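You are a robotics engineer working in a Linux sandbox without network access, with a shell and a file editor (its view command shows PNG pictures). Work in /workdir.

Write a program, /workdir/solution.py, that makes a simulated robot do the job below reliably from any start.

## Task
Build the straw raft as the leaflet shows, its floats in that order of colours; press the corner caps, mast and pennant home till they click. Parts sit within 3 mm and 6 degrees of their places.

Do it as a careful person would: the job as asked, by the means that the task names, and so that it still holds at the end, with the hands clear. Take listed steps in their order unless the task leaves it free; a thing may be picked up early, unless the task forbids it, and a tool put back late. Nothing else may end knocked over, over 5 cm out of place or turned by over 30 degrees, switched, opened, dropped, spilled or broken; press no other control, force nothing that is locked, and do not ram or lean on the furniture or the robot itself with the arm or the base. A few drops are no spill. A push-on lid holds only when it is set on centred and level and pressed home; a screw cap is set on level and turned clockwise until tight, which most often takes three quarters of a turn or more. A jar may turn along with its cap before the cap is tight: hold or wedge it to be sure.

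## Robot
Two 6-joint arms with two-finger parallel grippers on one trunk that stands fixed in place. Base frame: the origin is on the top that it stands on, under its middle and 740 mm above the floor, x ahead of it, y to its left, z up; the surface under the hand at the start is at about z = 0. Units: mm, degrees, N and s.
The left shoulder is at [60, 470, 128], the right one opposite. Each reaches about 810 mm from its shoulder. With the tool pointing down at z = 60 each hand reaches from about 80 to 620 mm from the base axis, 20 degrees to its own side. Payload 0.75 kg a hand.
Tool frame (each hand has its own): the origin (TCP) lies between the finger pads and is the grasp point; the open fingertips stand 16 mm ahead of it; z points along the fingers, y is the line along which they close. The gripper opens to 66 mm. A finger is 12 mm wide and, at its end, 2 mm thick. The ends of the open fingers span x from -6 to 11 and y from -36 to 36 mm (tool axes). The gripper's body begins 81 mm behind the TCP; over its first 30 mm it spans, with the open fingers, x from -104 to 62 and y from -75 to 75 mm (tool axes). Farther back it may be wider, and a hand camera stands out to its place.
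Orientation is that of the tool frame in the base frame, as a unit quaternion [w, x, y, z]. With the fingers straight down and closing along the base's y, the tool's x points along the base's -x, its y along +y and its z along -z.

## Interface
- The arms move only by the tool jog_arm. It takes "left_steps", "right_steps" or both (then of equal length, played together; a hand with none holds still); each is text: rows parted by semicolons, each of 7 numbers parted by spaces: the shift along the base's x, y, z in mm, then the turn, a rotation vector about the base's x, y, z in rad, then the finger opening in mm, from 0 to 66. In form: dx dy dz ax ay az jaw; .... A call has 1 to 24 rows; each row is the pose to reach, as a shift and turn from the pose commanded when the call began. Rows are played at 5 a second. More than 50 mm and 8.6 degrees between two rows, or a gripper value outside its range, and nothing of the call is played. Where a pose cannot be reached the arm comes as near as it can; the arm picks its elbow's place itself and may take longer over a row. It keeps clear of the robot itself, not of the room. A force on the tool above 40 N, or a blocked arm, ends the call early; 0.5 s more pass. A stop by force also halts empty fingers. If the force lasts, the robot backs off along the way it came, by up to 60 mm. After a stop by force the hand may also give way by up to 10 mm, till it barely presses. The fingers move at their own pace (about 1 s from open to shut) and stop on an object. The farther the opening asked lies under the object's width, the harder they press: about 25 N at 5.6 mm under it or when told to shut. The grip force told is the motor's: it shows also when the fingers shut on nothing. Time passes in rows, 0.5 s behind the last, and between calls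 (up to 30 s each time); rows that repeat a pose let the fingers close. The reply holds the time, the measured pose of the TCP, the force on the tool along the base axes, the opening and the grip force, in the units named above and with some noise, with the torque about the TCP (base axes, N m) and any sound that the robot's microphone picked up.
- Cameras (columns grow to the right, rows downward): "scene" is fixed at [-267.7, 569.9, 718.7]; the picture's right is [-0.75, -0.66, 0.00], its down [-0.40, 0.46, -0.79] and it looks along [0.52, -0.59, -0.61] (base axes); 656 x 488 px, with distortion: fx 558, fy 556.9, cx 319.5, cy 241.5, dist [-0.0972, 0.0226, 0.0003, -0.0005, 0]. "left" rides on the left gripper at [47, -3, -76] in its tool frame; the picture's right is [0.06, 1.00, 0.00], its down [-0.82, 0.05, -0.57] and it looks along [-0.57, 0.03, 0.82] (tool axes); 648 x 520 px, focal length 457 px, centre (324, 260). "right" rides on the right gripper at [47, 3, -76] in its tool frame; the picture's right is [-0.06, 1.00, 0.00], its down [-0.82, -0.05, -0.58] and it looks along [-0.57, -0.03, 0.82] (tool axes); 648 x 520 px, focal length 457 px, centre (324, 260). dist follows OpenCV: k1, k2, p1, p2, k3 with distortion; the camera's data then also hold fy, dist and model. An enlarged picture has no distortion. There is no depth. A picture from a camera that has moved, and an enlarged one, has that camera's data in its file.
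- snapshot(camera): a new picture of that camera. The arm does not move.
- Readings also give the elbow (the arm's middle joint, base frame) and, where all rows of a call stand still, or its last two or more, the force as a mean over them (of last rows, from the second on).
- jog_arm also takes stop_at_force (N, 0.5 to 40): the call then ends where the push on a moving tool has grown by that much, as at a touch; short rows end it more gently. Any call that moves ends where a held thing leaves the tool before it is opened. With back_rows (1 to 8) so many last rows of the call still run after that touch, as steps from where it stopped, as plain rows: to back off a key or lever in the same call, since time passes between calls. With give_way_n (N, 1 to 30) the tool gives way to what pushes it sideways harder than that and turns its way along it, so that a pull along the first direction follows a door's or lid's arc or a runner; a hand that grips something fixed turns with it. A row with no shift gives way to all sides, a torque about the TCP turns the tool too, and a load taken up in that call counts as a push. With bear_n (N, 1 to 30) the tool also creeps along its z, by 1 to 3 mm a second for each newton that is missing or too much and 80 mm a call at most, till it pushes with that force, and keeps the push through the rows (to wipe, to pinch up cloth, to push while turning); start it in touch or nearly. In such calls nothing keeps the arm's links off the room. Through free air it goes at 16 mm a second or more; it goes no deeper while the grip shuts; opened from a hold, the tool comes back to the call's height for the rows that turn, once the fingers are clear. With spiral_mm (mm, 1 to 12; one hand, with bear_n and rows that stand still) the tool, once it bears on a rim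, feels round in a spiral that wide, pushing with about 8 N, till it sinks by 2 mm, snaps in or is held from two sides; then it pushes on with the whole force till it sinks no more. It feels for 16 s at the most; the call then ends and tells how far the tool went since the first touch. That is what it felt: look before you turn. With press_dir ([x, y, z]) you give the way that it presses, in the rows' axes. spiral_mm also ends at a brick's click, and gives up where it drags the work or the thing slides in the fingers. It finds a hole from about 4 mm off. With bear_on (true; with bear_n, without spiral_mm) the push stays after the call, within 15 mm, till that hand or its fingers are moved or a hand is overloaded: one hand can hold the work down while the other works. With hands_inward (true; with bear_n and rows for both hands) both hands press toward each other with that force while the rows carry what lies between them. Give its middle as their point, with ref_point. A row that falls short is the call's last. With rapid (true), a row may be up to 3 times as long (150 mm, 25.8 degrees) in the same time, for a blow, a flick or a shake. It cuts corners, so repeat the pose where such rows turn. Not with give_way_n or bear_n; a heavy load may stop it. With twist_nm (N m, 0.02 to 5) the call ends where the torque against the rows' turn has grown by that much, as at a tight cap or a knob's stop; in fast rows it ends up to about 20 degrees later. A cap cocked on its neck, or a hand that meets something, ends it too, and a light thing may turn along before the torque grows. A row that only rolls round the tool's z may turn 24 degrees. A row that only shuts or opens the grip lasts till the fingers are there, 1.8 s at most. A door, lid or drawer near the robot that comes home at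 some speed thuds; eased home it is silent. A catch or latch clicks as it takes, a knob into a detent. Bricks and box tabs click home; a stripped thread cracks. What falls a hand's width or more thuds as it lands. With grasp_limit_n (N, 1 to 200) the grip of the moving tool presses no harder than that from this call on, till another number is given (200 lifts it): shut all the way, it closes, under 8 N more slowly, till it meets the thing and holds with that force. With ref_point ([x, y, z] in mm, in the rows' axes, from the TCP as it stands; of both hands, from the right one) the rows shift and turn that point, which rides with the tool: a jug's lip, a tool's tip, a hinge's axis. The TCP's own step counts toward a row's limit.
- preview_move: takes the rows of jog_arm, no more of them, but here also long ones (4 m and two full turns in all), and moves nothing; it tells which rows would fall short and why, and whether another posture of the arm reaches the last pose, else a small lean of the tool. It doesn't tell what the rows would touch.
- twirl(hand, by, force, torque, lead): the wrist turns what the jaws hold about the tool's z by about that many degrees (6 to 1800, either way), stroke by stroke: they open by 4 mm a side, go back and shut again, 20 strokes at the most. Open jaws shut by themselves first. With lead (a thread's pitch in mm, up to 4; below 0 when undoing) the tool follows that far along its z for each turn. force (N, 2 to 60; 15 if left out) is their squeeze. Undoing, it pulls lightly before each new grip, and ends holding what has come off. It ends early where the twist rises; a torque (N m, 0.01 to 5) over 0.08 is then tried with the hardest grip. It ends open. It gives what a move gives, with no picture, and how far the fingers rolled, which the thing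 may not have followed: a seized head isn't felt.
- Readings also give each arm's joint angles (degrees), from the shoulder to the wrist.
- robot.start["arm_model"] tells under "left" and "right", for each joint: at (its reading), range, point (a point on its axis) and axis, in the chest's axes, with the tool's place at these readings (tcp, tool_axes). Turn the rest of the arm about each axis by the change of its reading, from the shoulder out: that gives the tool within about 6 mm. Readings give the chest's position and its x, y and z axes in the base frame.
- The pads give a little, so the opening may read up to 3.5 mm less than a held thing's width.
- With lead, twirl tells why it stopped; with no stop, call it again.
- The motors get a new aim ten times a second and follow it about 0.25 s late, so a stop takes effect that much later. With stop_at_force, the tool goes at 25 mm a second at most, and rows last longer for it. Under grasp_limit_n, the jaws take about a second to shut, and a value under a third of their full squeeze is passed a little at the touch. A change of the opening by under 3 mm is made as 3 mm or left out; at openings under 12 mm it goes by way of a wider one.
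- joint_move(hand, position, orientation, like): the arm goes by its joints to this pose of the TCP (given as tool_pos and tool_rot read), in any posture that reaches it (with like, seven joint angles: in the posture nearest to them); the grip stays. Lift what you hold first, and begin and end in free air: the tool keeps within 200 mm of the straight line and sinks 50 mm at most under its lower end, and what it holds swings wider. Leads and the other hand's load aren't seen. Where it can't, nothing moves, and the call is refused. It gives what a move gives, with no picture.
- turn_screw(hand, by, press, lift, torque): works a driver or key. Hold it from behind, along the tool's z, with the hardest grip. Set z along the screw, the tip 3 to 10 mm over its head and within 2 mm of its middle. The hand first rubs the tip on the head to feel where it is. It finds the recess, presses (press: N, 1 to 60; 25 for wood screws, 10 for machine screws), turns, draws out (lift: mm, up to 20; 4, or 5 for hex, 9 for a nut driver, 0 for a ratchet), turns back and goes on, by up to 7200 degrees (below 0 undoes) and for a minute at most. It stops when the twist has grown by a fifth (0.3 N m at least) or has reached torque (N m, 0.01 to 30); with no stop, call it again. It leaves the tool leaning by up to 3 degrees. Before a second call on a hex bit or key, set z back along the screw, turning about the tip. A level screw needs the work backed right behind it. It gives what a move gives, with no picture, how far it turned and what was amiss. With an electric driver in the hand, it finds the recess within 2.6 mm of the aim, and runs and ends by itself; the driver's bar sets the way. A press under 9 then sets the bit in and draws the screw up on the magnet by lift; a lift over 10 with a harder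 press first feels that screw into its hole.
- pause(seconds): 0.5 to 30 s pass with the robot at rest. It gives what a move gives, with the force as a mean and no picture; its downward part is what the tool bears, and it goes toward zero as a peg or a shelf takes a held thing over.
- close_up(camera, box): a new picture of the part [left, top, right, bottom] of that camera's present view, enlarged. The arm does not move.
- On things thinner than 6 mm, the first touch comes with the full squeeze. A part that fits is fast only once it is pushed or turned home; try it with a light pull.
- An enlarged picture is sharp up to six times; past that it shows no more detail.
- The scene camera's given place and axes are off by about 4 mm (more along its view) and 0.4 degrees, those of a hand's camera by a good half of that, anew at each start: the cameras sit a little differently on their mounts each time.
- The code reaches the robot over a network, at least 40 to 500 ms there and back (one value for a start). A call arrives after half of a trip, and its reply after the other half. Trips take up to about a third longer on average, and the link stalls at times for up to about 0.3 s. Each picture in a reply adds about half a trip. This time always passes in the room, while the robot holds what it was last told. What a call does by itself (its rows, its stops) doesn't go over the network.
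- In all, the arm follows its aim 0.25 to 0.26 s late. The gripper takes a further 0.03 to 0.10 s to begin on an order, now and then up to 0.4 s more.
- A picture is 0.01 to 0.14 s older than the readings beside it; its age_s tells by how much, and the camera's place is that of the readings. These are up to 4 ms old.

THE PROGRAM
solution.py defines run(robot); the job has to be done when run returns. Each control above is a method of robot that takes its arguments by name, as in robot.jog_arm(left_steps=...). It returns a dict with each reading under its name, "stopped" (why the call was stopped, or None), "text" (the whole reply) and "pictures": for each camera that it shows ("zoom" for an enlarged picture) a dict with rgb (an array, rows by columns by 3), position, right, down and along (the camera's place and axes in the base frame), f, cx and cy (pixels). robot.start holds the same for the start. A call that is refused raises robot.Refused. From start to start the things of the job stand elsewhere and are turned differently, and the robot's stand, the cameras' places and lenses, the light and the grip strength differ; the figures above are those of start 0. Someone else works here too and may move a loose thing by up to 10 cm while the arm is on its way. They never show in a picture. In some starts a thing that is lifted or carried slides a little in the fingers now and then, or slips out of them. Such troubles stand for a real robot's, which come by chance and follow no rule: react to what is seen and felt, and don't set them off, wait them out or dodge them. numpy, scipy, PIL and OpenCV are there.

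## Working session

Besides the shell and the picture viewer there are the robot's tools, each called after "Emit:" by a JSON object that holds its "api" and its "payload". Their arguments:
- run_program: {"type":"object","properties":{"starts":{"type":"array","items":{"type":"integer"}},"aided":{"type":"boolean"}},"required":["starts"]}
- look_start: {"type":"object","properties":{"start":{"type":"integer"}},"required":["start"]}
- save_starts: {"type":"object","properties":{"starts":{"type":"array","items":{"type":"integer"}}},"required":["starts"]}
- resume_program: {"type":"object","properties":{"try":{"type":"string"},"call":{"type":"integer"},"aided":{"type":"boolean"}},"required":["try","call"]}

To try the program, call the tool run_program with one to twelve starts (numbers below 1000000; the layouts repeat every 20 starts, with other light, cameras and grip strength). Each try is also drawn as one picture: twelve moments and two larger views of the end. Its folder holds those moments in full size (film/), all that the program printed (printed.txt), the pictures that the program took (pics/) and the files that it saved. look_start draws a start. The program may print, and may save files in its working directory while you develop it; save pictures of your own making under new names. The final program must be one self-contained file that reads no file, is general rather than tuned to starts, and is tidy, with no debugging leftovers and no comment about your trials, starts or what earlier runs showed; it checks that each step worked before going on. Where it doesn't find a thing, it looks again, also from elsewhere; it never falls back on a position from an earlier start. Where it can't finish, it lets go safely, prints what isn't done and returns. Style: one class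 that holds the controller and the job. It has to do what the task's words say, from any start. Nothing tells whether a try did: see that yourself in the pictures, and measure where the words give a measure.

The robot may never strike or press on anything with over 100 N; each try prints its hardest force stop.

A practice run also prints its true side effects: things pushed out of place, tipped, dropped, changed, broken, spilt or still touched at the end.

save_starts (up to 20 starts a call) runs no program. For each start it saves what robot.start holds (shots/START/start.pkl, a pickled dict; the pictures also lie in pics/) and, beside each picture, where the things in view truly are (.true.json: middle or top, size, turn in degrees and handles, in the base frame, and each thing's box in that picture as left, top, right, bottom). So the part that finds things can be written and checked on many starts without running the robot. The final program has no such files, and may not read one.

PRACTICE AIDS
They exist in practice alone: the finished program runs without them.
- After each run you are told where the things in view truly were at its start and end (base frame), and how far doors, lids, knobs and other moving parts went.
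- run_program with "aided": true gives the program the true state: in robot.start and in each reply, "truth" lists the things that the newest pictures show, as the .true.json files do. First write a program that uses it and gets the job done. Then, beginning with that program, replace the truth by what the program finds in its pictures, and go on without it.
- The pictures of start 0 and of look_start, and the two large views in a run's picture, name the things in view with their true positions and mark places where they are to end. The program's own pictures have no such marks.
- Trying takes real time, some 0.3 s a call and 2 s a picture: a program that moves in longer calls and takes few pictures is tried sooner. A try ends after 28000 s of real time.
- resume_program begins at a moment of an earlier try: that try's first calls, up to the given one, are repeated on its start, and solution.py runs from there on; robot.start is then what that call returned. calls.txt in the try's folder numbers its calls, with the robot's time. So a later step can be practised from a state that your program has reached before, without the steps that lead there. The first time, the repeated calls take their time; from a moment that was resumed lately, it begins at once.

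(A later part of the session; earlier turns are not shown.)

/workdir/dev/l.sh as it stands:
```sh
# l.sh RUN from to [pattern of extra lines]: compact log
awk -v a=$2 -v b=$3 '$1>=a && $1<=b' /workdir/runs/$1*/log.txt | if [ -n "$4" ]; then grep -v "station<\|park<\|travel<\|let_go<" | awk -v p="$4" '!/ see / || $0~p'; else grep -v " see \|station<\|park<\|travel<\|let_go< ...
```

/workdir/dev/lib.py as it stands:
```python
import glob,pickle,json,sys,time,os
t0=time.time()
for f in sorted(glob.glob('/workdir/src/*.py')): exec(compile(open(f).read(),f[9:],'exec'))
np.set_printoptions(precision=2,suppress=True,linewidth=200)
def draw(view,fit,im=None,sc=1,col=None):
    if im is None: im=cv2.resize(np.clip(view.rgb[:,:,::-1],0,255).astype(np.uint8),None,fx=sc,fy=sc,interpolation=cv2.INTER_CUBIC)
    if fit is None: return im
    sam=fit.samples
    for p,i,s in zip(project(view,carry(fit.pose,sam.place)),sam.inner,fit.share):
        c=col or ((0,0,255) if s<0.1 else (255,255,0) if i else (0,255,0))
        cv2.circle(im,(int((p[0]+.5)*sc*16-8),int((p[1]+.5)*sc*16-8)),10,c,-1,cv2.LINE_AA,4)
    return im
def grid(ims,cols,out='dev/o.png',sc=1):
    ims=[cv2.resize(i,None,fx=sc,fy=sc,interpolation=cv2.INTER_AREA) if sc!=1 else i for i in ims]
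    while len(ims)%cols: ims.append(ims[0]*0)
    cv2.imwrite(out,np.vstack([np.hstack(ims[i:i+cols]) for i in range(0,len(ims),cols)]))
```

```bash
cd /workdir && cat src/d_arm.py; cat dev/build.py
```

```text
# ---------------------------------------------------------------- the arms and the room they have

SHOULDERS = {"left": (60, 470, 128), "right": (60, -470, 128)}
JOINT_AXES = (2, 1, 1, 0, 1, 0)
JOINT_RANGE = np.array([(-150, -95, 32, -110, 12, -168), (150, 66, 172, 110, 121, 168)])
FRICTION = np.array([0.2, 0.85, 0.3, 0.02, 0.02, 0.02])     # how far a joint's command leads it while it moves
TURNABOUT = np.array([0.04, 0.35, 0.1, 0.05, 0.05, 0.05])   # the least move that is worth reversing a joint for
STIFFNESS = np.array([1.0, 4.0, 5.5, 2.7, 2.7, 2.7])        # N m per degree
OPEN = 66.0
ELBOW_ROOM = 185                                            # how far an elbow may stand out beside its shoulder

FINGER = block([(x, y, FINGERTIP) for x in (-1.7, 8.3) for y in (-0.1, 1.46)]
               + [(x, y, -30) for x in (-17.9, 17.4) for y in (4.4, 21.4)], 1.5)
FINGER_ROOT = shape(box((-27, 33), (4.5, 27), (-81, -29.5)).solids)
PALM = shape([box(*span).solids[0] for span in (
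    ((-35, 35), (-75, 75), (-111, -81)), ((35, 62), (-20, 20), (-100, -81)),
    ((-122, -35), (-32, 32), (-155, -95)), ((-38, 38), (-38, 38), (-215, -111)))])
ARM_BASE, UPPER_ARM, FOREARM = (shape(box(*span, 50).solids) for span in (
    ((-130, 65), (-65, 65), (-128, 25)), ((-30, 75), (-35, 35), (0, 330)), ((-20, 300), (-35, 35), (-28, 28))))
TRUNK = shape(turned([(55, 0), (55, 600)], 50).solids)
FINGER_POINTS, ROOT_POINTS, PALM_POINTS = skin(FINGER, 4), skin(FINGER_ROOT, 12), skin(PALM, 12)
COARSE_POINTS = [skin(part, 30) for part in (FINGER, PALM, UPPER_ARM, FOREARM)]
MIRROR = np.diag([1.0, -1, 1, 1])
FINGERS = {1: (FINGER, FINGER_ROOT),
           -1: (block(carry(MIRROR, FINGER.solids[0].corners), 1.5), moved(MIRROR, FINGER_ROOT))}

CELL, CORNER, CELLS = 2.0, np.array([-140.0, -660.0]), np.array([470, 660])


def mount_of(name):
    """A hand camera's drawn pose in its tool's frame."""
    side = 1 if name == "left" else -1
    along = unit((-0.5738, 0.0349 * side, 0.8182))
    down = unit(np.cross(along, (0.0604 * side, 0.9982, 0)))
    return pose(np.c_[np.cross(down, along), down, along], (47, -2.85 * side, -75.9))


def links(q):
    """The frames of the six joints and of the tool, seen from the shoulder."""
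    q = np.moveaxis(np.asarray(q, float), -1, 0)
    frames = [about(2, q[0])]
    for link in (about(1, q[1]), at(60, 0, 300) @ about(1, q[2] - 90), about(0, q[3]),
                 at(300, 0, 0) @ about(1, q[4]), about(0, q[5]), at(200, 0, 0) @ about(1, 90)):
        frames.append(frames[-1] @ link)
    return frames


def joints_for(tools):
    """The joint angles for tool poses seen from the shoulder; out of reach, the elbow comes out straight."""
    x, y, z = np.moveaxis(tools[..., :3, 3] - 200 * tools[..., :3, 2], -1, 0)
    upper, bend, span = np.hypot(300, 60), np.arctan2(60, 300), np.sqrt(x * x + y * y + z * z)
    inner = np.arccos(np.clip((upper ** 2 + span ** 2 - 300 ** 2) / (2 * upper * span), -1, 1))
    elbow = np.arccos(np.clip((span ** 2 - upper ** 2 - 300 ** 2) / (2 * upper * 300), -1, 1))
    arm = np.degrees([np.arctan2(y, x), np.arctan2(np.hypot(x, y), z) - inner - bend, elbow + bend])
    wrist = about(1, 90 - arm[1] - arm[2]) @ about(2, -arm[0]) @ tools @ about(1, -90)
    hand = np.degrees([np.arctan2(wrist[..., 1, 0], -wrist[..., 2, 0]), np.arccos(np.clip(wrist[..., 0, 0], -1, 1)),
                       np.arctan2(wrist[..., 0, 1], wrist[..., 0, 2])])
    return np.moveaxis(np.concatenate([arm, hand]), 0, -1)


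def within(postures):
    """Whether an arm can pass through all of these postures."""
    return all(np.all((q > JOINT_RANGE[0] - 2) & (q < JOINT_RANGE[1] + 2)) for q in postures)


def elbow_out(q):
    """How far the back of the elbow stands out to the side of the shoulder, where a wall may be."""
    waist, back = np.radians(q[..., 0]), np.radians(-q[..., 1])
    return np.abs(np.sin(waist)) * (330 * np.sin(back) + 30 * np.cos(back)) + 35 * np.abs(np.cos(waist))


def strain(q):
    """How awkward each posture is; infinite beyond the joints' range or the elbow's room."""
    spare = np.minimum((q - JOINT_RANGE[0]) / (20, 8, 45, 30, 25, 15), (JOINT_RANGE[1] - q) / (20, 8, 20, 30, 15, 15))
    cost = (np.maximum(1 - spare, 0) ** 2).sum(-1) * 3
    possible = (spare.min(-1) > 0) & (elbow_out(q) < ELBOW_ROOM - 10)
    return np.where(possible, cost + (q[..., 3] / 70) ** 2 + (q[..., 5] / 170) ** 2, np.inf)


def paired(points, jaw):
    """Points of one finger, as those of both at that opening, or at each of many."""
    points = points + np.multiply.outer(jaw, [(0, 0.5, 0)])
    return np.concatenate([points, points * (1, -1, 1)], axis=-2)


def cells(points):
    index = np.clip((points[..., :2] - CORNER) / CELL + 0.5, 0, CELLS - 1).astype(int)
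    return index[..., 0], index[..., 1]


def relief(shapes):
    """A map of the height of the shapes (with their poses) over the table."""
    top = np.zeros(CELLS, np.float32)
    for part, T in shapes:
        for s in part.solids:
            corners = carry(T, s.corners)
            (i0, i1), (j0, j1) = cells(np.array([corners.min(0) - CELL, corners.max(0) + 2 * CELL]))
            normals = s.planes[:, :3] @ T[:3, :3].T
            room = normals @ T[:3, 3] - s.planes[:, 3] + np.hypot(*normals[:, :2].T)
            room = room - np.outer(CORNER[0] + CELL * np.arange(i0, i1), normals[:, 0])[:, None]
            room = room - np.outer(CORNER[1] + CELL * np.arange(j0, j1), normals[:, 1])
            rise = np.where(np.abs(normals[:, 2]) < 1e-3, 1e-3, normals[:, 2])
            upper, lower = (room / rise)[..., rise > 0].min(-1), (room / rise)[..., rise < 0].max(-1)
            top[i0:i1, j0:j1] = np.maximum(top[i0:i1, j0:j1], np.where(upper >= lower, upper, 0))
    return top


def widened(top, margin):
    return cv2.dilate(top, cv2.getStructuringElement(cv2.MORPH_ELLIPSE, (2 * int(margin / CELL) + 1,) * 2))


def headroom(top, points):
    """How far the lowest of each set of points stays above the map."""
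    return (points[..., 2] - top[cells(points)]).min(-1)
# build.py [final] | [resume state.pkl] [extra.py]
import sys,glob,os
s='\n\n'.join(open(f).read() for f in sorted(glob.glob('/workdir/src/*.py')))
a=sys.argv[1:]
if a[:1]!=['final']:
    f=open('/workdir/dev/footer.py').read()
    if a[:1]==['resume']: f=f.replace('RESUME = None',f'RESUME = {os.path.abspath(a[1])!r}'); a=a[2:]
    s+=f+''.join('\n'+open(x).read() for x in a)
open('/workdir/solution.py','w').write(s); compile(s,'s','exec'); print(s.count('\n'),'lines')
```

View /workdir/runs/028_start119/film.png

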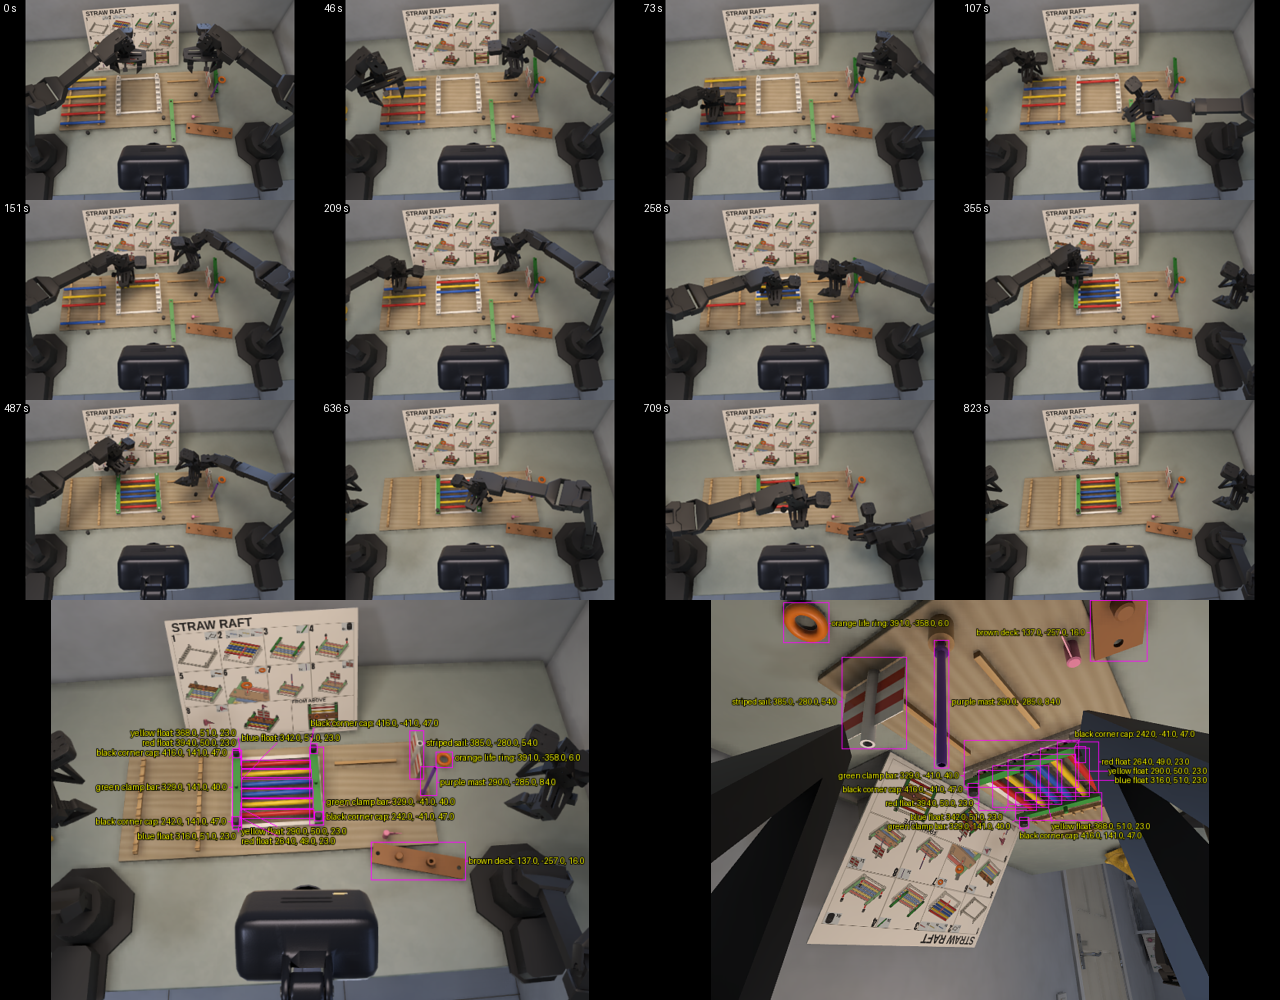

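```bash
cd /workdir && cat dev/footer.py | head -90; wc -l runs/028_start119/calls.txt; ls runs/028_start119/pics | wc -l; ls runs/028_start119/pics | tail -5
```

```text
# ================= dev footer =================
import pickle, os, time, sys
np.set_printoptions(precision=1, suppress=True, linewidth=200)
SHARED = list(KINDS.values()) + [s for ss in STEPS for s in ss]
class _P(pickle.Pickler):
    def persistent_id(self, o):
        if isinstance(o, Record):
            for i, s in enumerate(SHARED):
                if o is s: return i
class _U(pickle.Unpickler):
    def persistent_load(self, i): return SHARED[i]
class Tap:
    def __init__(s, r): s.r = r; s.start = r.start; s.Refused = r.Refused; s.n = 0; s.t = r.start.get('t', 0); s.rec = [('start', {}, s.pack(r.start))]
    def pack(s, rep):
        return {**rep, 'pictures': {c: {**p, 'rgb': cv2.imencode('.png', p['rgb'], [cv2.IMWRITE_PNG_COMPRESSION, 1])[1]} for c, p in rep.get('pictures', {}).items()}} if LIVE else None
    def __getattr__(s, name):
        def f(**k):
            s.n += 1; rep = getattr(s.r, name)(**k); s.t = rep.get('t', s.t); s.rec.append((name, k, s.pack(rep))); s.last = rep
            t = rep['text']
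            for line in t.split('\n'):
                if any(w in line for w in ('heard', 'thud', 'reach', 'stopped', 'short', 'crack')) and 'stopped: None' not in line: log('  !!', line[:230])
            return rep
        return f
LIVE = True; B = None; VIEWS = []; DEPTH = [0]
LOG = open('log.txt', 'w')
def log(*a): _print(f'{B.robot.n:3d} {B.robot.t:5.0f}' + ' ' * DEPTH[0], *a, flush=True, file=LOG)
def short(x):
    if isinstance(x, Record): return getattr(x, 'name', None) or (x.arm.name[0] + str(getattr(x, 'no', '')) if hasattr(x, 'arm') else '')
    return ''
def paint(view, fit):
    if not hasattr(view, 'im'): return
    for p, i, s in zip(project(view, carry(fit.pose, fit.samples.place)), fit.samples.inner, fit.share):
        cv2.circle(view.im, (int((p[0] + .5) * 16 - 8), int((p[1] + .5) * 16 - 8)), 10, (0, 0, 255) if s < 0.1 else (255, 255, 0) if i else (0, 255, 0), -1, cv2.LINE_AA, 4)
_fit_edges = fit_edges; LAST = [None, None]
def fit_edges(view, kind, *a, **k):
    f = _fit_edges(view, kind, *a, **k); LAST[:] = view, f; return f
def flush_views(keep=0):
    while len(VIEWS) > keep:
        v = VIEWS.pop(0); im = np.ascontiguousarray(v.im[::-1, ::-1]); cv2.putText(im, f'{v.no} {v.arm.name}', (5, 22), 0, .7, (255, 255, 255), 2)
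        cv2.imwrite(f'{OUT}v{v.no:04d}.jpg', im, [cv2.IMWRITE_JPEG_QUALITY, 92])
OUT = ''
class Dev(RaftBuilder):
    def keep(s, v):
        v.im = np.clip(v.rgb[:, :, ::-1], 0, 255).astype(np.uint8).copy(); v.no = s.robot.n + (1000 if v.arm.name == 'right' and not s.robot.n else 0); VIEWS.append(v); flush_views(6); return v
    def view_of(s, *a): return s.keep(super().view_of(*a))
    def look_closely(s, *a): return s.keep(super().look_closely(*a))
    def absorb(s, o, node, T, info):
        v, f = LAST; k = getattr(node, 'kind', None); c = at(*k.centre) if k else np.eye(4)
        d = unstep(inv(s.between(o, node)[0] @ c) @ T @ c); sd0 = np.sqrt(np.diag(doubt_at(s.doubt_between(o, node), c)))
        super().absorb(o, node, T, info); sd = np.sqrt(np.diag(doubt_at(s.doubt_between(o, node), c)))
        if f is not None and f.pose is T:
            paint(v, f)
            if short(node) not in ('board', 'leaflet') or np.abs(d[:3]).max() > 2:
                log(f'  see {short(v)} {short(node) or "hand"} n{len(f.share)} m{f.match:.2f} d{d[:3]}{np.degrees(d[3:])} sd{sd0[:3].max():.1f}>{sd[:3]}{np.degrees(sd[3:])}')
    def track(s, view, thing, *a, **k):
        r = super().track(view, thing, *a, **k)
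        if r is False:
            if LAST[1] is not None: paint(*LAST)
            log(f'  MISS {short(view)} {thing.name}', LAST[1] and f'n{len(LAST[1].share)} m{LAST[1].match:.2f}')
        return r
    def offset(s, arm, *a):
        r = super().offset(arm, *a); s.trail.append(f'{r[0]:.0f}/{np.linalg.norm(r[1]):.1f}' + (f's{r[2]:.1f}' if r[2] > .6 else '') + (f'F{arm.force[2]:.0f}' if arm.force[2] > 7 else '')); return r
    def ease(s, arm, goal, way, short_, *a, **k):
        s.trail = []
        try: return super().ease(arm, goal, way, short_, *a, **k)
        finally: log(f'  ease {short_:.0f}:', ' '.join(s.trail))
    def misfit(s, thing, seat):
        r = super().misfit(thing, seat)
        if getattr(s, 'quiet', 0): s.quiet.append(f'{thing.name[:3]} {np.linalg.norm(r[0]):.1f}/{r[1]:.1f}')
        elif np.linalg.norm(r[0]) < 15: log(f'  misfit {thing.name} {r[0]} {r[1]:.1f}')
        return r
    def press(s, arm, give):
        n = len(s.robot.rec); super().press(arm, give)
        log('  press', *[f"{r[arm.name + '_tool_pos'][2]:.1f}F{r[arm.name + '_force'][2]:.0f}" for _, _, r in s.robot.rec[n - 1:] if r])
    def swap_ends(s, view, thing):
        if thing.kind.flip is not None and LIVE:
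            T, h = s.between(view.arm.camera, thing)[0], s.hiders(s.where(view.arm.camera), [thing])
            fs = [fit_edges(view, thing.kind, T @ t, doubt_of(0.3, 0.5), h) for t in (np.eye(4), thing.kind.flip)]
            log('  ends', thing.name, *[f and f'{f.worth:.2f}{darker_pit(view, thing.kind, f.pose, h):+.2f}' for f in fs])
        return super().swap_ends(view, thing)
    def review(s):
        s.save(); s.quiet = ['REVIEW']
        try: return super().review()
        finally: log(*s.quiet); s.quiet = 0
    def save(s):
        if LIVE:
            with open(f's{s.robot.n:04d}.pkl', 'wb') as f: _P(f).dump({k: v for k, v in s.__dict__.items() if k not in ('robot', 'troubles')})
    def advance(s, seats):
737 runs/028_start119/calls.txt
240
781_left.png
783_right.json
783_right.png
787_left.json
787_left.png
```

```bash
cd /workdir && python3 dev/build.py
```

```text
2055 lines
```

Emit:
{"api": "run_program", "payload": {"starts": [119,105]}}

```text
start 119: the program ran to its end; ended at 941 s after 812 calls; force stops 0; side effects: none; picture: runs/029_start119/film.png
truly, at the start (base frame, mm): red float middle [245.0, 300.0, 23.0], turned -90.0 degrees; yellow float middle [331.0, 300.0, 23.0], turned -90.0 degrees; blue float middle [202.0, 300.0, 23.0], turned -90.0 degrees; blue float middle [374.0, 300.0, 23.0], turned -90.0 degrees; yellow float middle [417.0, 300.0, 23.0], turned -90.0 degrees; red float middle [288.0, 300.0, 23.0], turned -90.0 degrees; green clamp bar middle [420.0, -334.0, 13.0], turned -97.0 degrees; green clamp bar middle [194.0, -97.0, 21.0], turned -91.0 degrees; brown deck middle [136.0, -257.0, 16.0], turned -101.0 degrees; orange life ring middle [391.0, -358.0, 6.0], turned 3.0 degrees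; striped sail middle [385.0, -280.0, 54.0], turned 0.0 degrees; black corner cap middle [159.0, 279.0, 9.0], turned -4.0 degrees; black corner cap middle [149.0, -19.0, 9.0], turned -30.0 degrees; black corner cap middle [314.0, -218.0, 18.0], turned 163.0 degrees; black corner cap middle [207.0, -59.0, 18.0], turned 8.0 degrees; purple mast middle [290.0, -285.0, 84.0], turned -90.0 degrees
truly, at the end (base frame, mm): red float middle [395.0, 51.0, 23.0], turned -89.0 degrees; yellow float middle [291.0, 50.0, 23.0], turned -90.0 degrees; blue float middle [316.0, 51.0, 23.0], turned -90.0 degrees; blue float middle [343.0, 51.0, 23.0], turned -90.0 degrees; yellow float middle [369.0, 51.0, 23.0], turned 91.0 degrees; red float middle [265.0, 50.0, 23.0], turned -90.0 degrees; green clamp bar middle [330.0, -41.0, 40.0], turned -90.0 degrees; green clamp bar middle [329.0, 141.0, 40.0], turned 90.0 degrees; brown deck middle [137.0, -255.0, 16.0], turned -102.0 degrees; orange life ring middle [391.0, -358.0, 6.0], turned 3.0 degrees; striped sail middle [385.0, -280.0, 54.0], turned 0.0 degrees; black corner cap middle [416.0, 142.0, 47.0], turned -36.0 degrees; black corner cap middle [242.0, 140.0, 47.0], turned -9.0 degrees; black corner cap middle [243.0, -42.0, 47.0], turned 116.0 degrees; black corner cap middle [417.0, -40.0, 47.0], turned -12.0 degrees; purple mast middle [290.0, -285.0, 84.0], turned -90.0 degrees
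706 the deck slid in the right hand. | 710 the right arm cannot get out of the way. | 711 the right arm cannot get out of the way. | 749 the deck slid in the right hand. | 753 the right arm cannot get out of the way. | 757 the right arm cannot get out of the way. | 758 the right arm cannot get out of the way. | 796 the deck slid in the right hand. | 797 the right arm cannot get out of the way. | 801 the right arm cannot get out of the way. | 802 the right arm cannot get out of the way. | 809 the right arm cannot get out of the way. | 809 Stopped: the deck would not go in. | 812 Not done: deck, ring, mast, sail, pennant. | cpu 71

start 105: the program ran to its end; ended at 945 s after 902 calls; force stops 0; side effects: none; picture: runs/029_start105/film.png
truly, at the start (base frame, mm): red float middle [195.0, 250.0, 23.0], turned -90.0 degrees; yellow float middle [281.0, 250.0, 23.0], turned -90.0 degrees; blue float middle [152.0, 250.0, 23.0], turned -90.0 degrees; blue float middle [324.0, 250.0, 23.0], turned -90.0 degrees; yellow float middle [367.0, 250.0, 23.0], turned -90.0 degrees; red float middle [238.0, 250.0, 23.0], turned -90.0 degrees; green clamp bar middle [411.0, -65.0, 10.0], turned 1.0 degrees; green clamp bar middle [285.0, -205.0, 27.0], turned -90.0 degrees; brown deck middle [315.0, -400.0, 11.0], turned 173.0 degrees; orange life ring middle [65.0, -165.0, 6.0], turned 172.0 degrees; striped sail middle [335.0, -330.0, 54.0], turned 0.0 degrees; black corner cap middle [110.0, -60.0, 9.0], turned -33.0 degrees; black corner cap middle [104.0, 208.0, 9.0], turned -105.0 degrees; black corner cap middle [78.0, -56.0, 9.0], turned -175.0 degrees; black corner cap middle [428.0, -267.0, 9.0], turned 21.0 degrees; purple mast middle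 [240.0, -335.0, 84.0], turned -90.0 degrees
truly, at the end (base frame, mm): red float middle [344.0, 1.0, 23.0], turned -91.0 degrees; yellow float middle [318.0, 2.0, 23.0], turned -90.0 degrees; blue float middle [292.0, 2.0, 23.0], turned -91.0 degrees; blue float middle [266.0, 0.0, 23.0], turned -90.0 degrees; yellow float middle [240.0, 1.0, 23.0], turned -91.0 degrees; red float middle [214.0, 3.0, 23.0], turned -90.0 degrees; green clamp bar middle [279.0, 92.0, 40.0], turned 89.0 degrees; green clamp bar middle [277.0, -90.0, 40.0], turned -91.0 degrees; brown deck middle [278.0, 0.0, 49.0], turned -91.0 degrees; orange life ring middle [278.0, 44.0, 49.0], turned 165.0 degrees; striped sail middle [277.0, -25.0, 125.0], turned 90.0 degrees; black corner cap middle [365.0, -91.0, 47.0], turned 24.0 degrees; black corner cap middle [367.0, 91.0, 47.0], turned -67.0 degrees; black corner cap middle [191.0, -89.0, 47.0], turned -101.0 degrees; black corner cap middle [193.0, 93.0, 47.0], turned -118.0 degrees; purple mast middle [278.0, -25.0, 119.0], turned 128.0 degrees
900 The parts measure up to 2.0 mm and 1.4 degrees from their places. | 902 The raft is built. | cpu 57
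```

```bash
cd /workdir && W=220 bash dev/l.sh 029_start119 678 722; ls runs/029_start119/*.pkl | tail -16 | tr '\n' ' '
```

```text
678 ends deck 0.33+0.20 0.26-0.20
690 ease 0: 63/3.6 40/2.4 33/0.5 23/0.3 19/0.8 16/0.7 13/0.5 11/0.1 8/0.3 5/0.7 3/0.6 1/0.4 -2/0.9
691 grasp<676 right deck k0 tcp[ 163 -277 29] lean22 w16.2 f[-1 1 6]
693 MISS r693 deck n116 m0.49
703 ease 0: 42/2.4 35/6.5s1.3 25/5.2s1.3 19/4.5s1.2 15/3.0s1.3 12/2.2s1.2 10/1.9s1.4 7/1.2s1.3 4/1.5s1.4 2/1.1s1.3 -0/0.7s1.3F17
706 SAID Trying again: the deck slid in the right hand.
706 ADVANCE deck
709 ends deck 0.35+0.20 0.30-0.20
709 FOUND deck [ 165.5 -256.4 11. ] x[-0.2 -1. -0. ] z[-0. -0. 1.]
710 SAID Trying again: the right arm cannot get out of the way.
710 ADVANCE deck
711 SAID Trying again: the right arm cannot get out of the way.
711 ADVANCE deck
722 ends deck 0.32+0.20 0.25+0.00
runs/029_start119/s0450.pkl runs/029_start119/s0504.pkl runs/029_start119/s0562.pkl runs/029_start119/s0616.pkl runs/029_start119/s0676.pkl runs/029_start119/s0706.pkl runs/029_start119/s0710.pkl runs/029_start119/s0711.pkl runs/029_start119/s0749.pkl runs/029_start119/s0753.pkl runs/029_start119/s0757.pkl runs/029_start119/s0758.pkl runs/029_start119/s0796.pkl runs/029_start119/s0797.pkl runs/029_start119/s0801.pkl runs/029_start119/s0802.pkl 
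```

```bash
cd /workdir && ls runs/029_start119/v06[7-9]* runs/029_start119/v07[0-6]*; cat dev/g.py; cat dev/st.py; python3 dev/g.py 029_start119 3 0.66 678 693 709 
```

```text
runs/029_start119/v0675.jpg
runs/029_start119/v0676.jpg
runs/029_start119/v0678.jpg
runs/029_start119/v0693.jpg
runs/029_start119/v0709.jpg
runs/029_start119/v0714.jpg
runs/029_start119/v0717.jpg
runs/029_start119/v0720.jpg
runs/029_start119/v0722.jpg
runs/029_start119/v0735.jpg
runs/029_start119/v0752.jpg
runs/029_start119/v0756.jpg
runs/029_start119/v0761.jpg
runs/029_start119/v0764.jpg
runs/029_start119/v0767.jpg
runs/029_start119/v0769.jpg
# g.py run cols scale n1 n2 ...  -> dev/o.png
import sys,cv2,numpy as np,glob
r=glob.glob(f'/workdir/runs/{sys.argv[1]}*')[0]; cols=int(sys.argv[2]); sc=float(sys.argv[3])
ims=[cv2.resize(cv2.resize(cv2.imread(f'{r}/v{int(n):04d}.jpg'),(648,520)),None,fx=sc,fy=sc,interpolation=cv2.INTER_AREA if sc<1 else cv2.INTER_CUBIC) for n in sys.argv[4:]]
while len(ims)%cols: ims.append(ims[0]*0)
cv2.imwrite('/workdir/dev/o.png',np.vstack([np.hstack(ims[i:i+cols]) for i in range(0,len(ims),cols)]))
# exec this: b=state(run,call) ; v=view(b,run,call) with the readings of that moment
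exec(open('/workdir/dev/lib.py').read())
SHARED = list(KINDS.values()) + [s for ss in STEPS for s in ss]
class _U(pickle.Unpickler):
    def persistent_load(self, i): return SHARED[i]
def rdir(run): return glob.glob(f'/workdir/runs/{run}*')[0]
_recs={}
def rec(run,n):
    if run not in _recs: _recs[run]=pickle.load(open(rdir(run)+'/rec.pkl','rb'))
    R,r=_recs[run]; return r[n-(int(R[-8:-4]) if R else 0)]
def state(run,n):
    b=RaftBuilder.__new__(RaftBuilder); b.fitting=None; b.__dict__.update(_U(open(f'{rdir(run)}/s{n:04d}.pkl','rb')).load()); return b
def view(b,run,n):
    m=n
    while 'left_tool_pos' not in rec(run,m)[2]: m-=1
    b.note(rec(run,m)[2]); name,k,r=rec(run,n); arm=b.arms[k['camera']=='right']; p=dict(r['pictures'][arm.name]); p['rgb']=cv2.imdecode(p['rgb'],1)
    return b.view_of(arm,p)
def thing(b,name,i=0): return [t for t in b.things if t.name==name][i]
def zoomview(b,run,n):
    m=n
    while rec(run,m)[0]!='snapshot': m-=1
    wide=view(b,run,m); name,k,r=rec(run,n); p=r['pictures']['zoom']; l,t,rr,bb=k['box']
    rgb=cv2.GaussianBlur(cv2.imdecode(p['rgb'],1).astype(np.float32),(0,0),1.0); gain=np.median(rgb,axis=(0,1))/np.maximum(np.median(wide.rgb[t:bb,l:rr],axis=(0,1)),1)
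    return Record(arm=wide.arm,rgb=rgb,size=np.array(rgb.shape[1::-1]),f=p['f'],wood=wide.wood*gain,centre=np.array([p['cx'],p['cy']])-.5,zoom=p['f']/wide.f)
def first_state(run): return state(run,int(sorted(glob.glob(rdir(run)+'/s0*.pkl'))[0][-8:-4]))
```

View /workdir/dev/o.png

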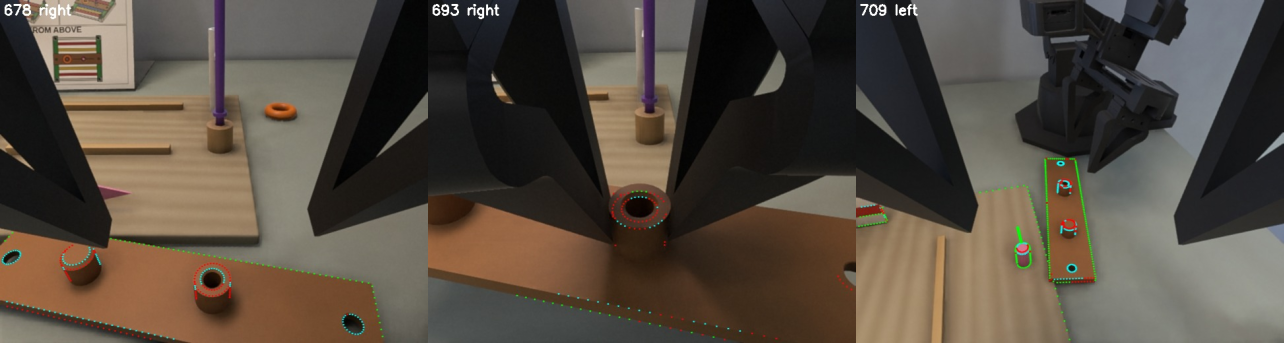

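```bash
cd /workdir && cat src/c_kit.py
```

```text
# ---------------------------------------------------------------- the kit

BOARD_TOP = 8.6
FINGERTIP, PAD_MIDDLE = 15.5, 3.3
SPINS = about(2, np.arange(0, 360, 15))
HALF_TURNS = about(2, np.array([0, 180]))
LYING = about(1, 90)
PAD = np.array([PAD_MIDDLE, 0, FINGERTIP - 4])
PAD_POINTS = PAD + [(-15, 0, 0), (15, 0, 0)]
PUSHES = np.array([about(1, 180 + lean) @ at(4 * np.sign(lean) - PAD_MIDDLE, 0, -FINGERTIP)
                   for lean in range(-40, 41, 10)])     # the shut fingertips on a top, flat or on their lower corner
# Ways to get at a grip in a tight place: the jaws less far open, or askew, so that they turn the part as they shut.
KNACKS = [Record(skew=at(*PAD) @ about(0, tilt) @ about(2, twist) @ at(*-PAD), gap=gap + abs(tilt) / 8,
                 cost=cost + (abs(tilt) + abs(twist)) / 4)
          for gap, cost, tilt, twist in [(12, 0, 0, 0), *product([7.5], [2], (0, -8, 8, -16, 16), (0, -7, 7))]]
BOARD_SPOTS = np.array(list(product(range(-144, 109, 12), range(-348, 349, 12), [0])), float)

USUAL = dict(
    rests=[np.eye(4)],          # how it may lie on level ground
    lays=[0],                   # which of these it may be put down in
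    twins=np.eye(4)[None],      # the turns that leave it the same
    spin=None,                  # the axis that it is round about
    turns=(0,),                 # the turns on the ground that leave it nearly the same
    flip=None,                  # the turn that swaps its unlike ends
    pit=None,                   # the mouth of a hole that tells its ends apart
    mates=[(0, 0, 0)],          # the points that have to meet the seat
    rolls=0.0,                  # how far it may roll between the pads when it is held by a round part
    squeeze=200,                # the jaws' greatest force
    aside=10,                   # the angle between two views of it that make its place sure
    enough=14, match=0.5,       # so many edge points have to be in view, and this share of them has to fit
    shown=0.8, trust=1.0)       # the share that has to be in view to find it, and the weight of its edges


def grip(width, point, lean, spin=0, roll=0, lead=4.0, lowest=None, cost=0.0):
    """The tool's pose in a thing's frame, the width between the jaws, and a cost. It comes from the thing's top,
    leaning about the line of its jaws; the fingertips end a lead past the point, or their lowest corner that high."""
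    tool = at(*point) @ about(0, roll) @ about(2, spin) @ about(1, 180 + lean) @ at(-PAD_MIDDLE, 0, lead - FINGERTIP)
    if lowest is not None:
        tool[2, 3] += lowest - carry(tool, [(PAD_MIDDLE + x, 0, FINGERTIP) for x in (-5, 5)])[:, 2].min()
    return tool, width, cost


def kind_of(parts, marked=None, unseen=(), grips=(), **traits):
    """A kind of thing: its coloured parts, of which the first few may be marked as those to find it by,
    its solids that give no edges, its grips, and the traits in which it is not as usual."""
    body = shape([s for part in [p for p, _ in parts] + list(unseen) for s in part.solids])
    mark = shape([s for part, _ in parts[:marked] for s in part.solids])
    size = np.ptp(np.vstack([s.corners for s in body.solids]), axis=0).max()
    probes, cloud = skin(mark, max(2.5, size / 60)), skin(body, max(5.0, size / 30))
    free = np.diag([1.0] * 3 + [axis != traits.get("spin") for axis in range(3)])
    return Record(parts=parts, free=free, colour=parts[0][1], body=body, size=size, cloud=cloud,
                  long=np.ptp(cloud, axis=0) > 140,
                  probes=probes[np.random.default_rng(0).permutation(len(probes))[:120]],
                  centre=(cloud.min(0) + cloud.max(0)) / 2, area=sum(s.hull.area for s in mark.solids) / 4,
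                  **dict(zip(("grips", "widths", "costs"), map(np.array, zip(*grips)))), **{**USUAL, **traits})


def frame_kind():
    parts = []
    for s in (1, -1):
        parts += [box((-97, 97), (82 * s, 104 * s), (0, 8.1)), box((82.1 * s, 91.9 * s), (-85, 85), (0, 5.1)),
                  box((-77.7, 77.7), (101.2 * s, 104 * s), (1, 16.3))]
        parts += [block([(x + e * half, y * s, z) for e in (1, -1) for y in (82, 99.9)
                         for half, z in ((6.5, 1), (6.5, 15.3), (4.6, 18.6))]) for x in range(-78, 79, 26)]
        for e in (1, -1):
            parts += [box((79 * e, 96.9 * e), (82.1 * s, 99.8 * s), (1, 20.9)),
                      moved(at(87 * e, 91 * s, 0), turned([(4, 17), (4, 39.1), (3.1, 40)]))]
    return kind_of([(joined(*parts), "white")], turns=(0, 90), enough=120, match=0.45, shown=0.6)


def board_kind():
    slab = box((-154.4, 114), (-360, 360), (-BOARD_TOP, 0), 8)
    rails = [box((-140, 100), (y - 4, y + 4), (0, 8.5)) for y in (180, 320)]
    rails += [box((x - 4, x + 4), (-295, -140), (0, 8.5)) for x in (-50, 60)]
    stand = moved(at(-40, -335, 0), turned([(11.5, 0), (11.5, 22)]))
    return kind_of([(slab, "wood")], unseen=rails + [stand], enough=30, match=0.4, trust=0.1,
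                   floor=shape([s for part in [slab] + rails for s in part.solids]))


def leaflet_kind():
    def sheet(half):
        return block([(x + back, y, z) for x, z in ((0, 0), (149, 266)) for y in (-half, half) for back in (0, 1)], 8)

    return kind_of([(sheet(210), "white")], unseen=[moved(at(1, 0, -1), sheet(225))], enough=20, trust=0.02)


def float_kind(colour):
    straw = turned([(5.9, -99.8), (5.9, 99.8)], 4)
    straw.edges = np.vstack([rim(5.9, z, (1, 0), (1, 0), 1.0).edges for z in (-99.8, 99.8)])
    grips = [grip(12, (x, 0, 0), lean, lowest=-4.0, cost=(x / 25) ** 2) for x in range(-40, 41, 20)
             for lean in range(-50, 51, 10)]
    return kind_of([(moved(LYING, straw), colour)], rests=[at(0, 0, 6)], twins=HALF_TURNS, spin=0, squeeze=12,
                   grips=grips, mates=[(-91, 0, 0), (91, 0, 0)], enough=25)


def bar_kind():
    bar = joined(box((-98, 98), (-9, 9), (0, 8)), turned([(4, 1), (4, 19), (3, 20)]),
                 *[moved(at(x, 0, 0), bore(4.5, 8)) for x in (-87, 87)])
    grips = [grip(18, (x, 0, 4), lean, lowest=2.0, cost=(x / 25) ** 2) for x in range(-60, 61, 15)
             for lean in range(-50, 51, 10)]
    grips += [grip(8, (0, 0, 14), lean, spin, lowest=10, cost=4) for spin in range(0, 180, 15)
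              for lean in range(-60, 61, 15)]
    rests = [np.eye(4), at(0, 0, 1) @ about(0, 25), at(0, 0, 9) @ about(0, 90)]
    return kind_of([(bar, "green")], rests=rests, twins=HALF_TURNS, grips=grips, mates=[(-87, 0, 0), (87, 0, 0)],
                   enough=30, rolls=1.5)


def deck_kind():
    deck = joined(box((-103, 103), (-23, 23), (0, 6)), moved(at(-45, 0, 0), turned([(8, 1), (8, 20.5), (6.5, 22)])),
                  moved(at(25, 0, 0), turned([(8.3, 1), (8.3, 22)])), moved(at(25, 0, 0), bore(5.5, 22)),
                  *[moved(at(x, 0, 0), bore(4.5, 6)) for x in (-91, 91)])
    grips = [grip(46, (x, 0, 3), lean, spin, lowest=1.2, cost=(x / 20) ** 2) for x in range(-45, 46, 15)
             for lean in range(-50, 51, 10) for spin in (0, 180)]
    grips += [grip(16.3, (x, 0, 14), lean, spin, lowest=9, cost=abs(x) / 12) for x in (25, -45)
              for spin in range(0, 360, 15) for lean in range(-45, 46, 15)]
    return kind_of([(deck, "brown")], turns=(0, 180), flip=about(2, 180), pit=at(25, 0, 22), grips=grips,
                   mates=[(-91, 0, 0), (91, 0, 0)], enough=40, rolls=1.5)


def cap_kind():
    cap = joined(turned([(8, 0), (8, 15.5), (6.5, 17)]), bore(5.5, 0, -1))
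    grips = [grip(16, (0, 0, 11.5 if abs(lean) < 35 else 10 if abs(lean) < 90 else 7), lean, lead=3.5)
             for lean in range(-170, 181, 10)]
    grips += [grip(17, (0, 0, 8.5), 0, roll=roll, lead=5, cost=3) for roll in (90, -90)]
    rests = [np.eye(4), at(0, 0, 17) @ about(0, 180), at(-8.5, 0, 8) @ LYING]
    return kind_of([(cap, "black")], rests=rests, twins=SPINS, spin=2, turns=(0, 180), pit=about(0, 180),
                   flip=rests[1], grips=grips, lays=[0, 2], aside=28)


def ring_kind():
    grips = [grip(39, (0, 0, 0), lean, lowest=-3.8) for lean in range(-40, 41, 10)]
    return kind_of([(torus(14.5, 5), "orange")], rests=[at(0, 0, 5.5)], twins=SPINS, spin=2, grips=grips)


def mast_kind():
    top = joined(turned([(4, 33), (4, 149), (3, 150)], 3), turned([(6.5, 32), (6.5, 35)]))
    foot = turned([(3, 0), (4, 1), (4, 34)], 3)
    grips = [grip(8, (0, 0, z), side * lean, cost=(z - 44) / 15) for z in (44, 60, 80) for side in (1, -1)
             for lean in range(35, 86, 10)]
    return kind_of([(top, "purple"), (foot, "purple")], marked=1, rests=[np.eye(4), at(-75, 0, 5) @ LYING],
                   twins=SPINS, spin=2, turns=(0, 180), flip=at(0, 0, 150) @ about(0, 180), grips=grips,
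                   match=0.6, lays=[1])


def sail_kind():
    stripes = [box((7.4 * s, 46 * s), (-0.65, 0.65), z) for s in (1, -1) for z in ((17.6, 31.2), (44.8, 58.4))]
    cloth = joined(turned([(7.2, 0), (7.2, 90)], 3), bore(4.6, 90), box((-46, 46), (-0.6, 0.6), (4, 72)))
    grips = [grip(14.4, (0, 0, 84), lean, spin) for lean in range(-70, 71, 10) for spin in range(0, 180, 15)]
    return kind_of([(joined(*stripes), "red"), (cloth, "white")], marked=1, twins=HALF_TURNS, turns=(0, 180),
                   rests=[np.eye(4), at(0, 45, 7.2) @ about(0, 90)], grips=grips, match=0.4,
                   mates=[(-15, 0, 0), (15, 0, 0)], enough=40, rolls=7)


def pennant_kind():
    flag = block([(x, y, z) for y in (-0.65, 0.65) for x, z in ((6, 4), (6, 22), (36, 14))], 1.5)
    pennant = joined(turned([(7, 0), (7, 22.5), (5.5, 24)]), flag, bore(5.3, 0, -1))
    grips = [grip(14, (0, 0, 15), lean, spin + skew, cost=abs(skew) / 20) for lean in range(-70, 71, 10)
             for spin in (0, 180) for skew in (-12, 0, 12)]
    rests = [np.eye(4)] + [at(0, 12 * s, 7) @ about(0, 90 * s) @ about(2, -10 * s) for s in (1, -1)]
    return kind_of([(pennant, "pink")], rests=rests, grips=grips, match=0.65, rolls=10,
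                   mates=[(-15, 0, 0), (15, 0, 0)])


def seat_of(name, on, point, entry, turn=0, click=False):
    """A part's place: a point on what carries it, its turn on the frame, and how far above it the fit begins."""
    return Record(name=name, on=on, point=point, entry=entry, turn=turn, click=click)


KINDS = {"frame": frame_kind(), "board": board_kind(), "leaflet": leaflet_kind(),
         **{f"{colour} float": float_kind(colour) for colour in ("red", "yellow", "blue")},
         "bar": bar_kind(), "cap": cap_kind(), "deck": deck_kind(), "ring": ring_kind(), "mast": mast_kind(),
         "sail": sail_kind(), "pennant": pennant_kind()}

FLOAT_ORDER = ("red", "yellow", "blue", "blue", "yellow", "red")
STEPS = [
    [seat_of(f"{colour} float", "frame", (65 - 26 * n, 0, 14), 10.6, 90) for n, colour in enumerate(FLOAT_ORDER)],
    [seat_of("bar", "frame", (0, y, 21), 19) for y in (91, -91)],
    [seat_of("cap", "frame", (x, y, 29), 11, click=True) for x in (87, -87) for y in (91, -91)],
    [seat_of("deck", "bar", (0, 0, 8), 12, -90)],
    [seat_of("ring", "deck", (-45.6, 0.4, 11.6), 16)],
    [seat_of("mast", "deck", (25, 0, 6), 16, click=True)],
    [seat_of("sail", "mast", (0, 0, 36), 114, 90)],
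    [seat_of("pennant", "mast", (0, 0, 138), 12, -90, click=True)],
]
```

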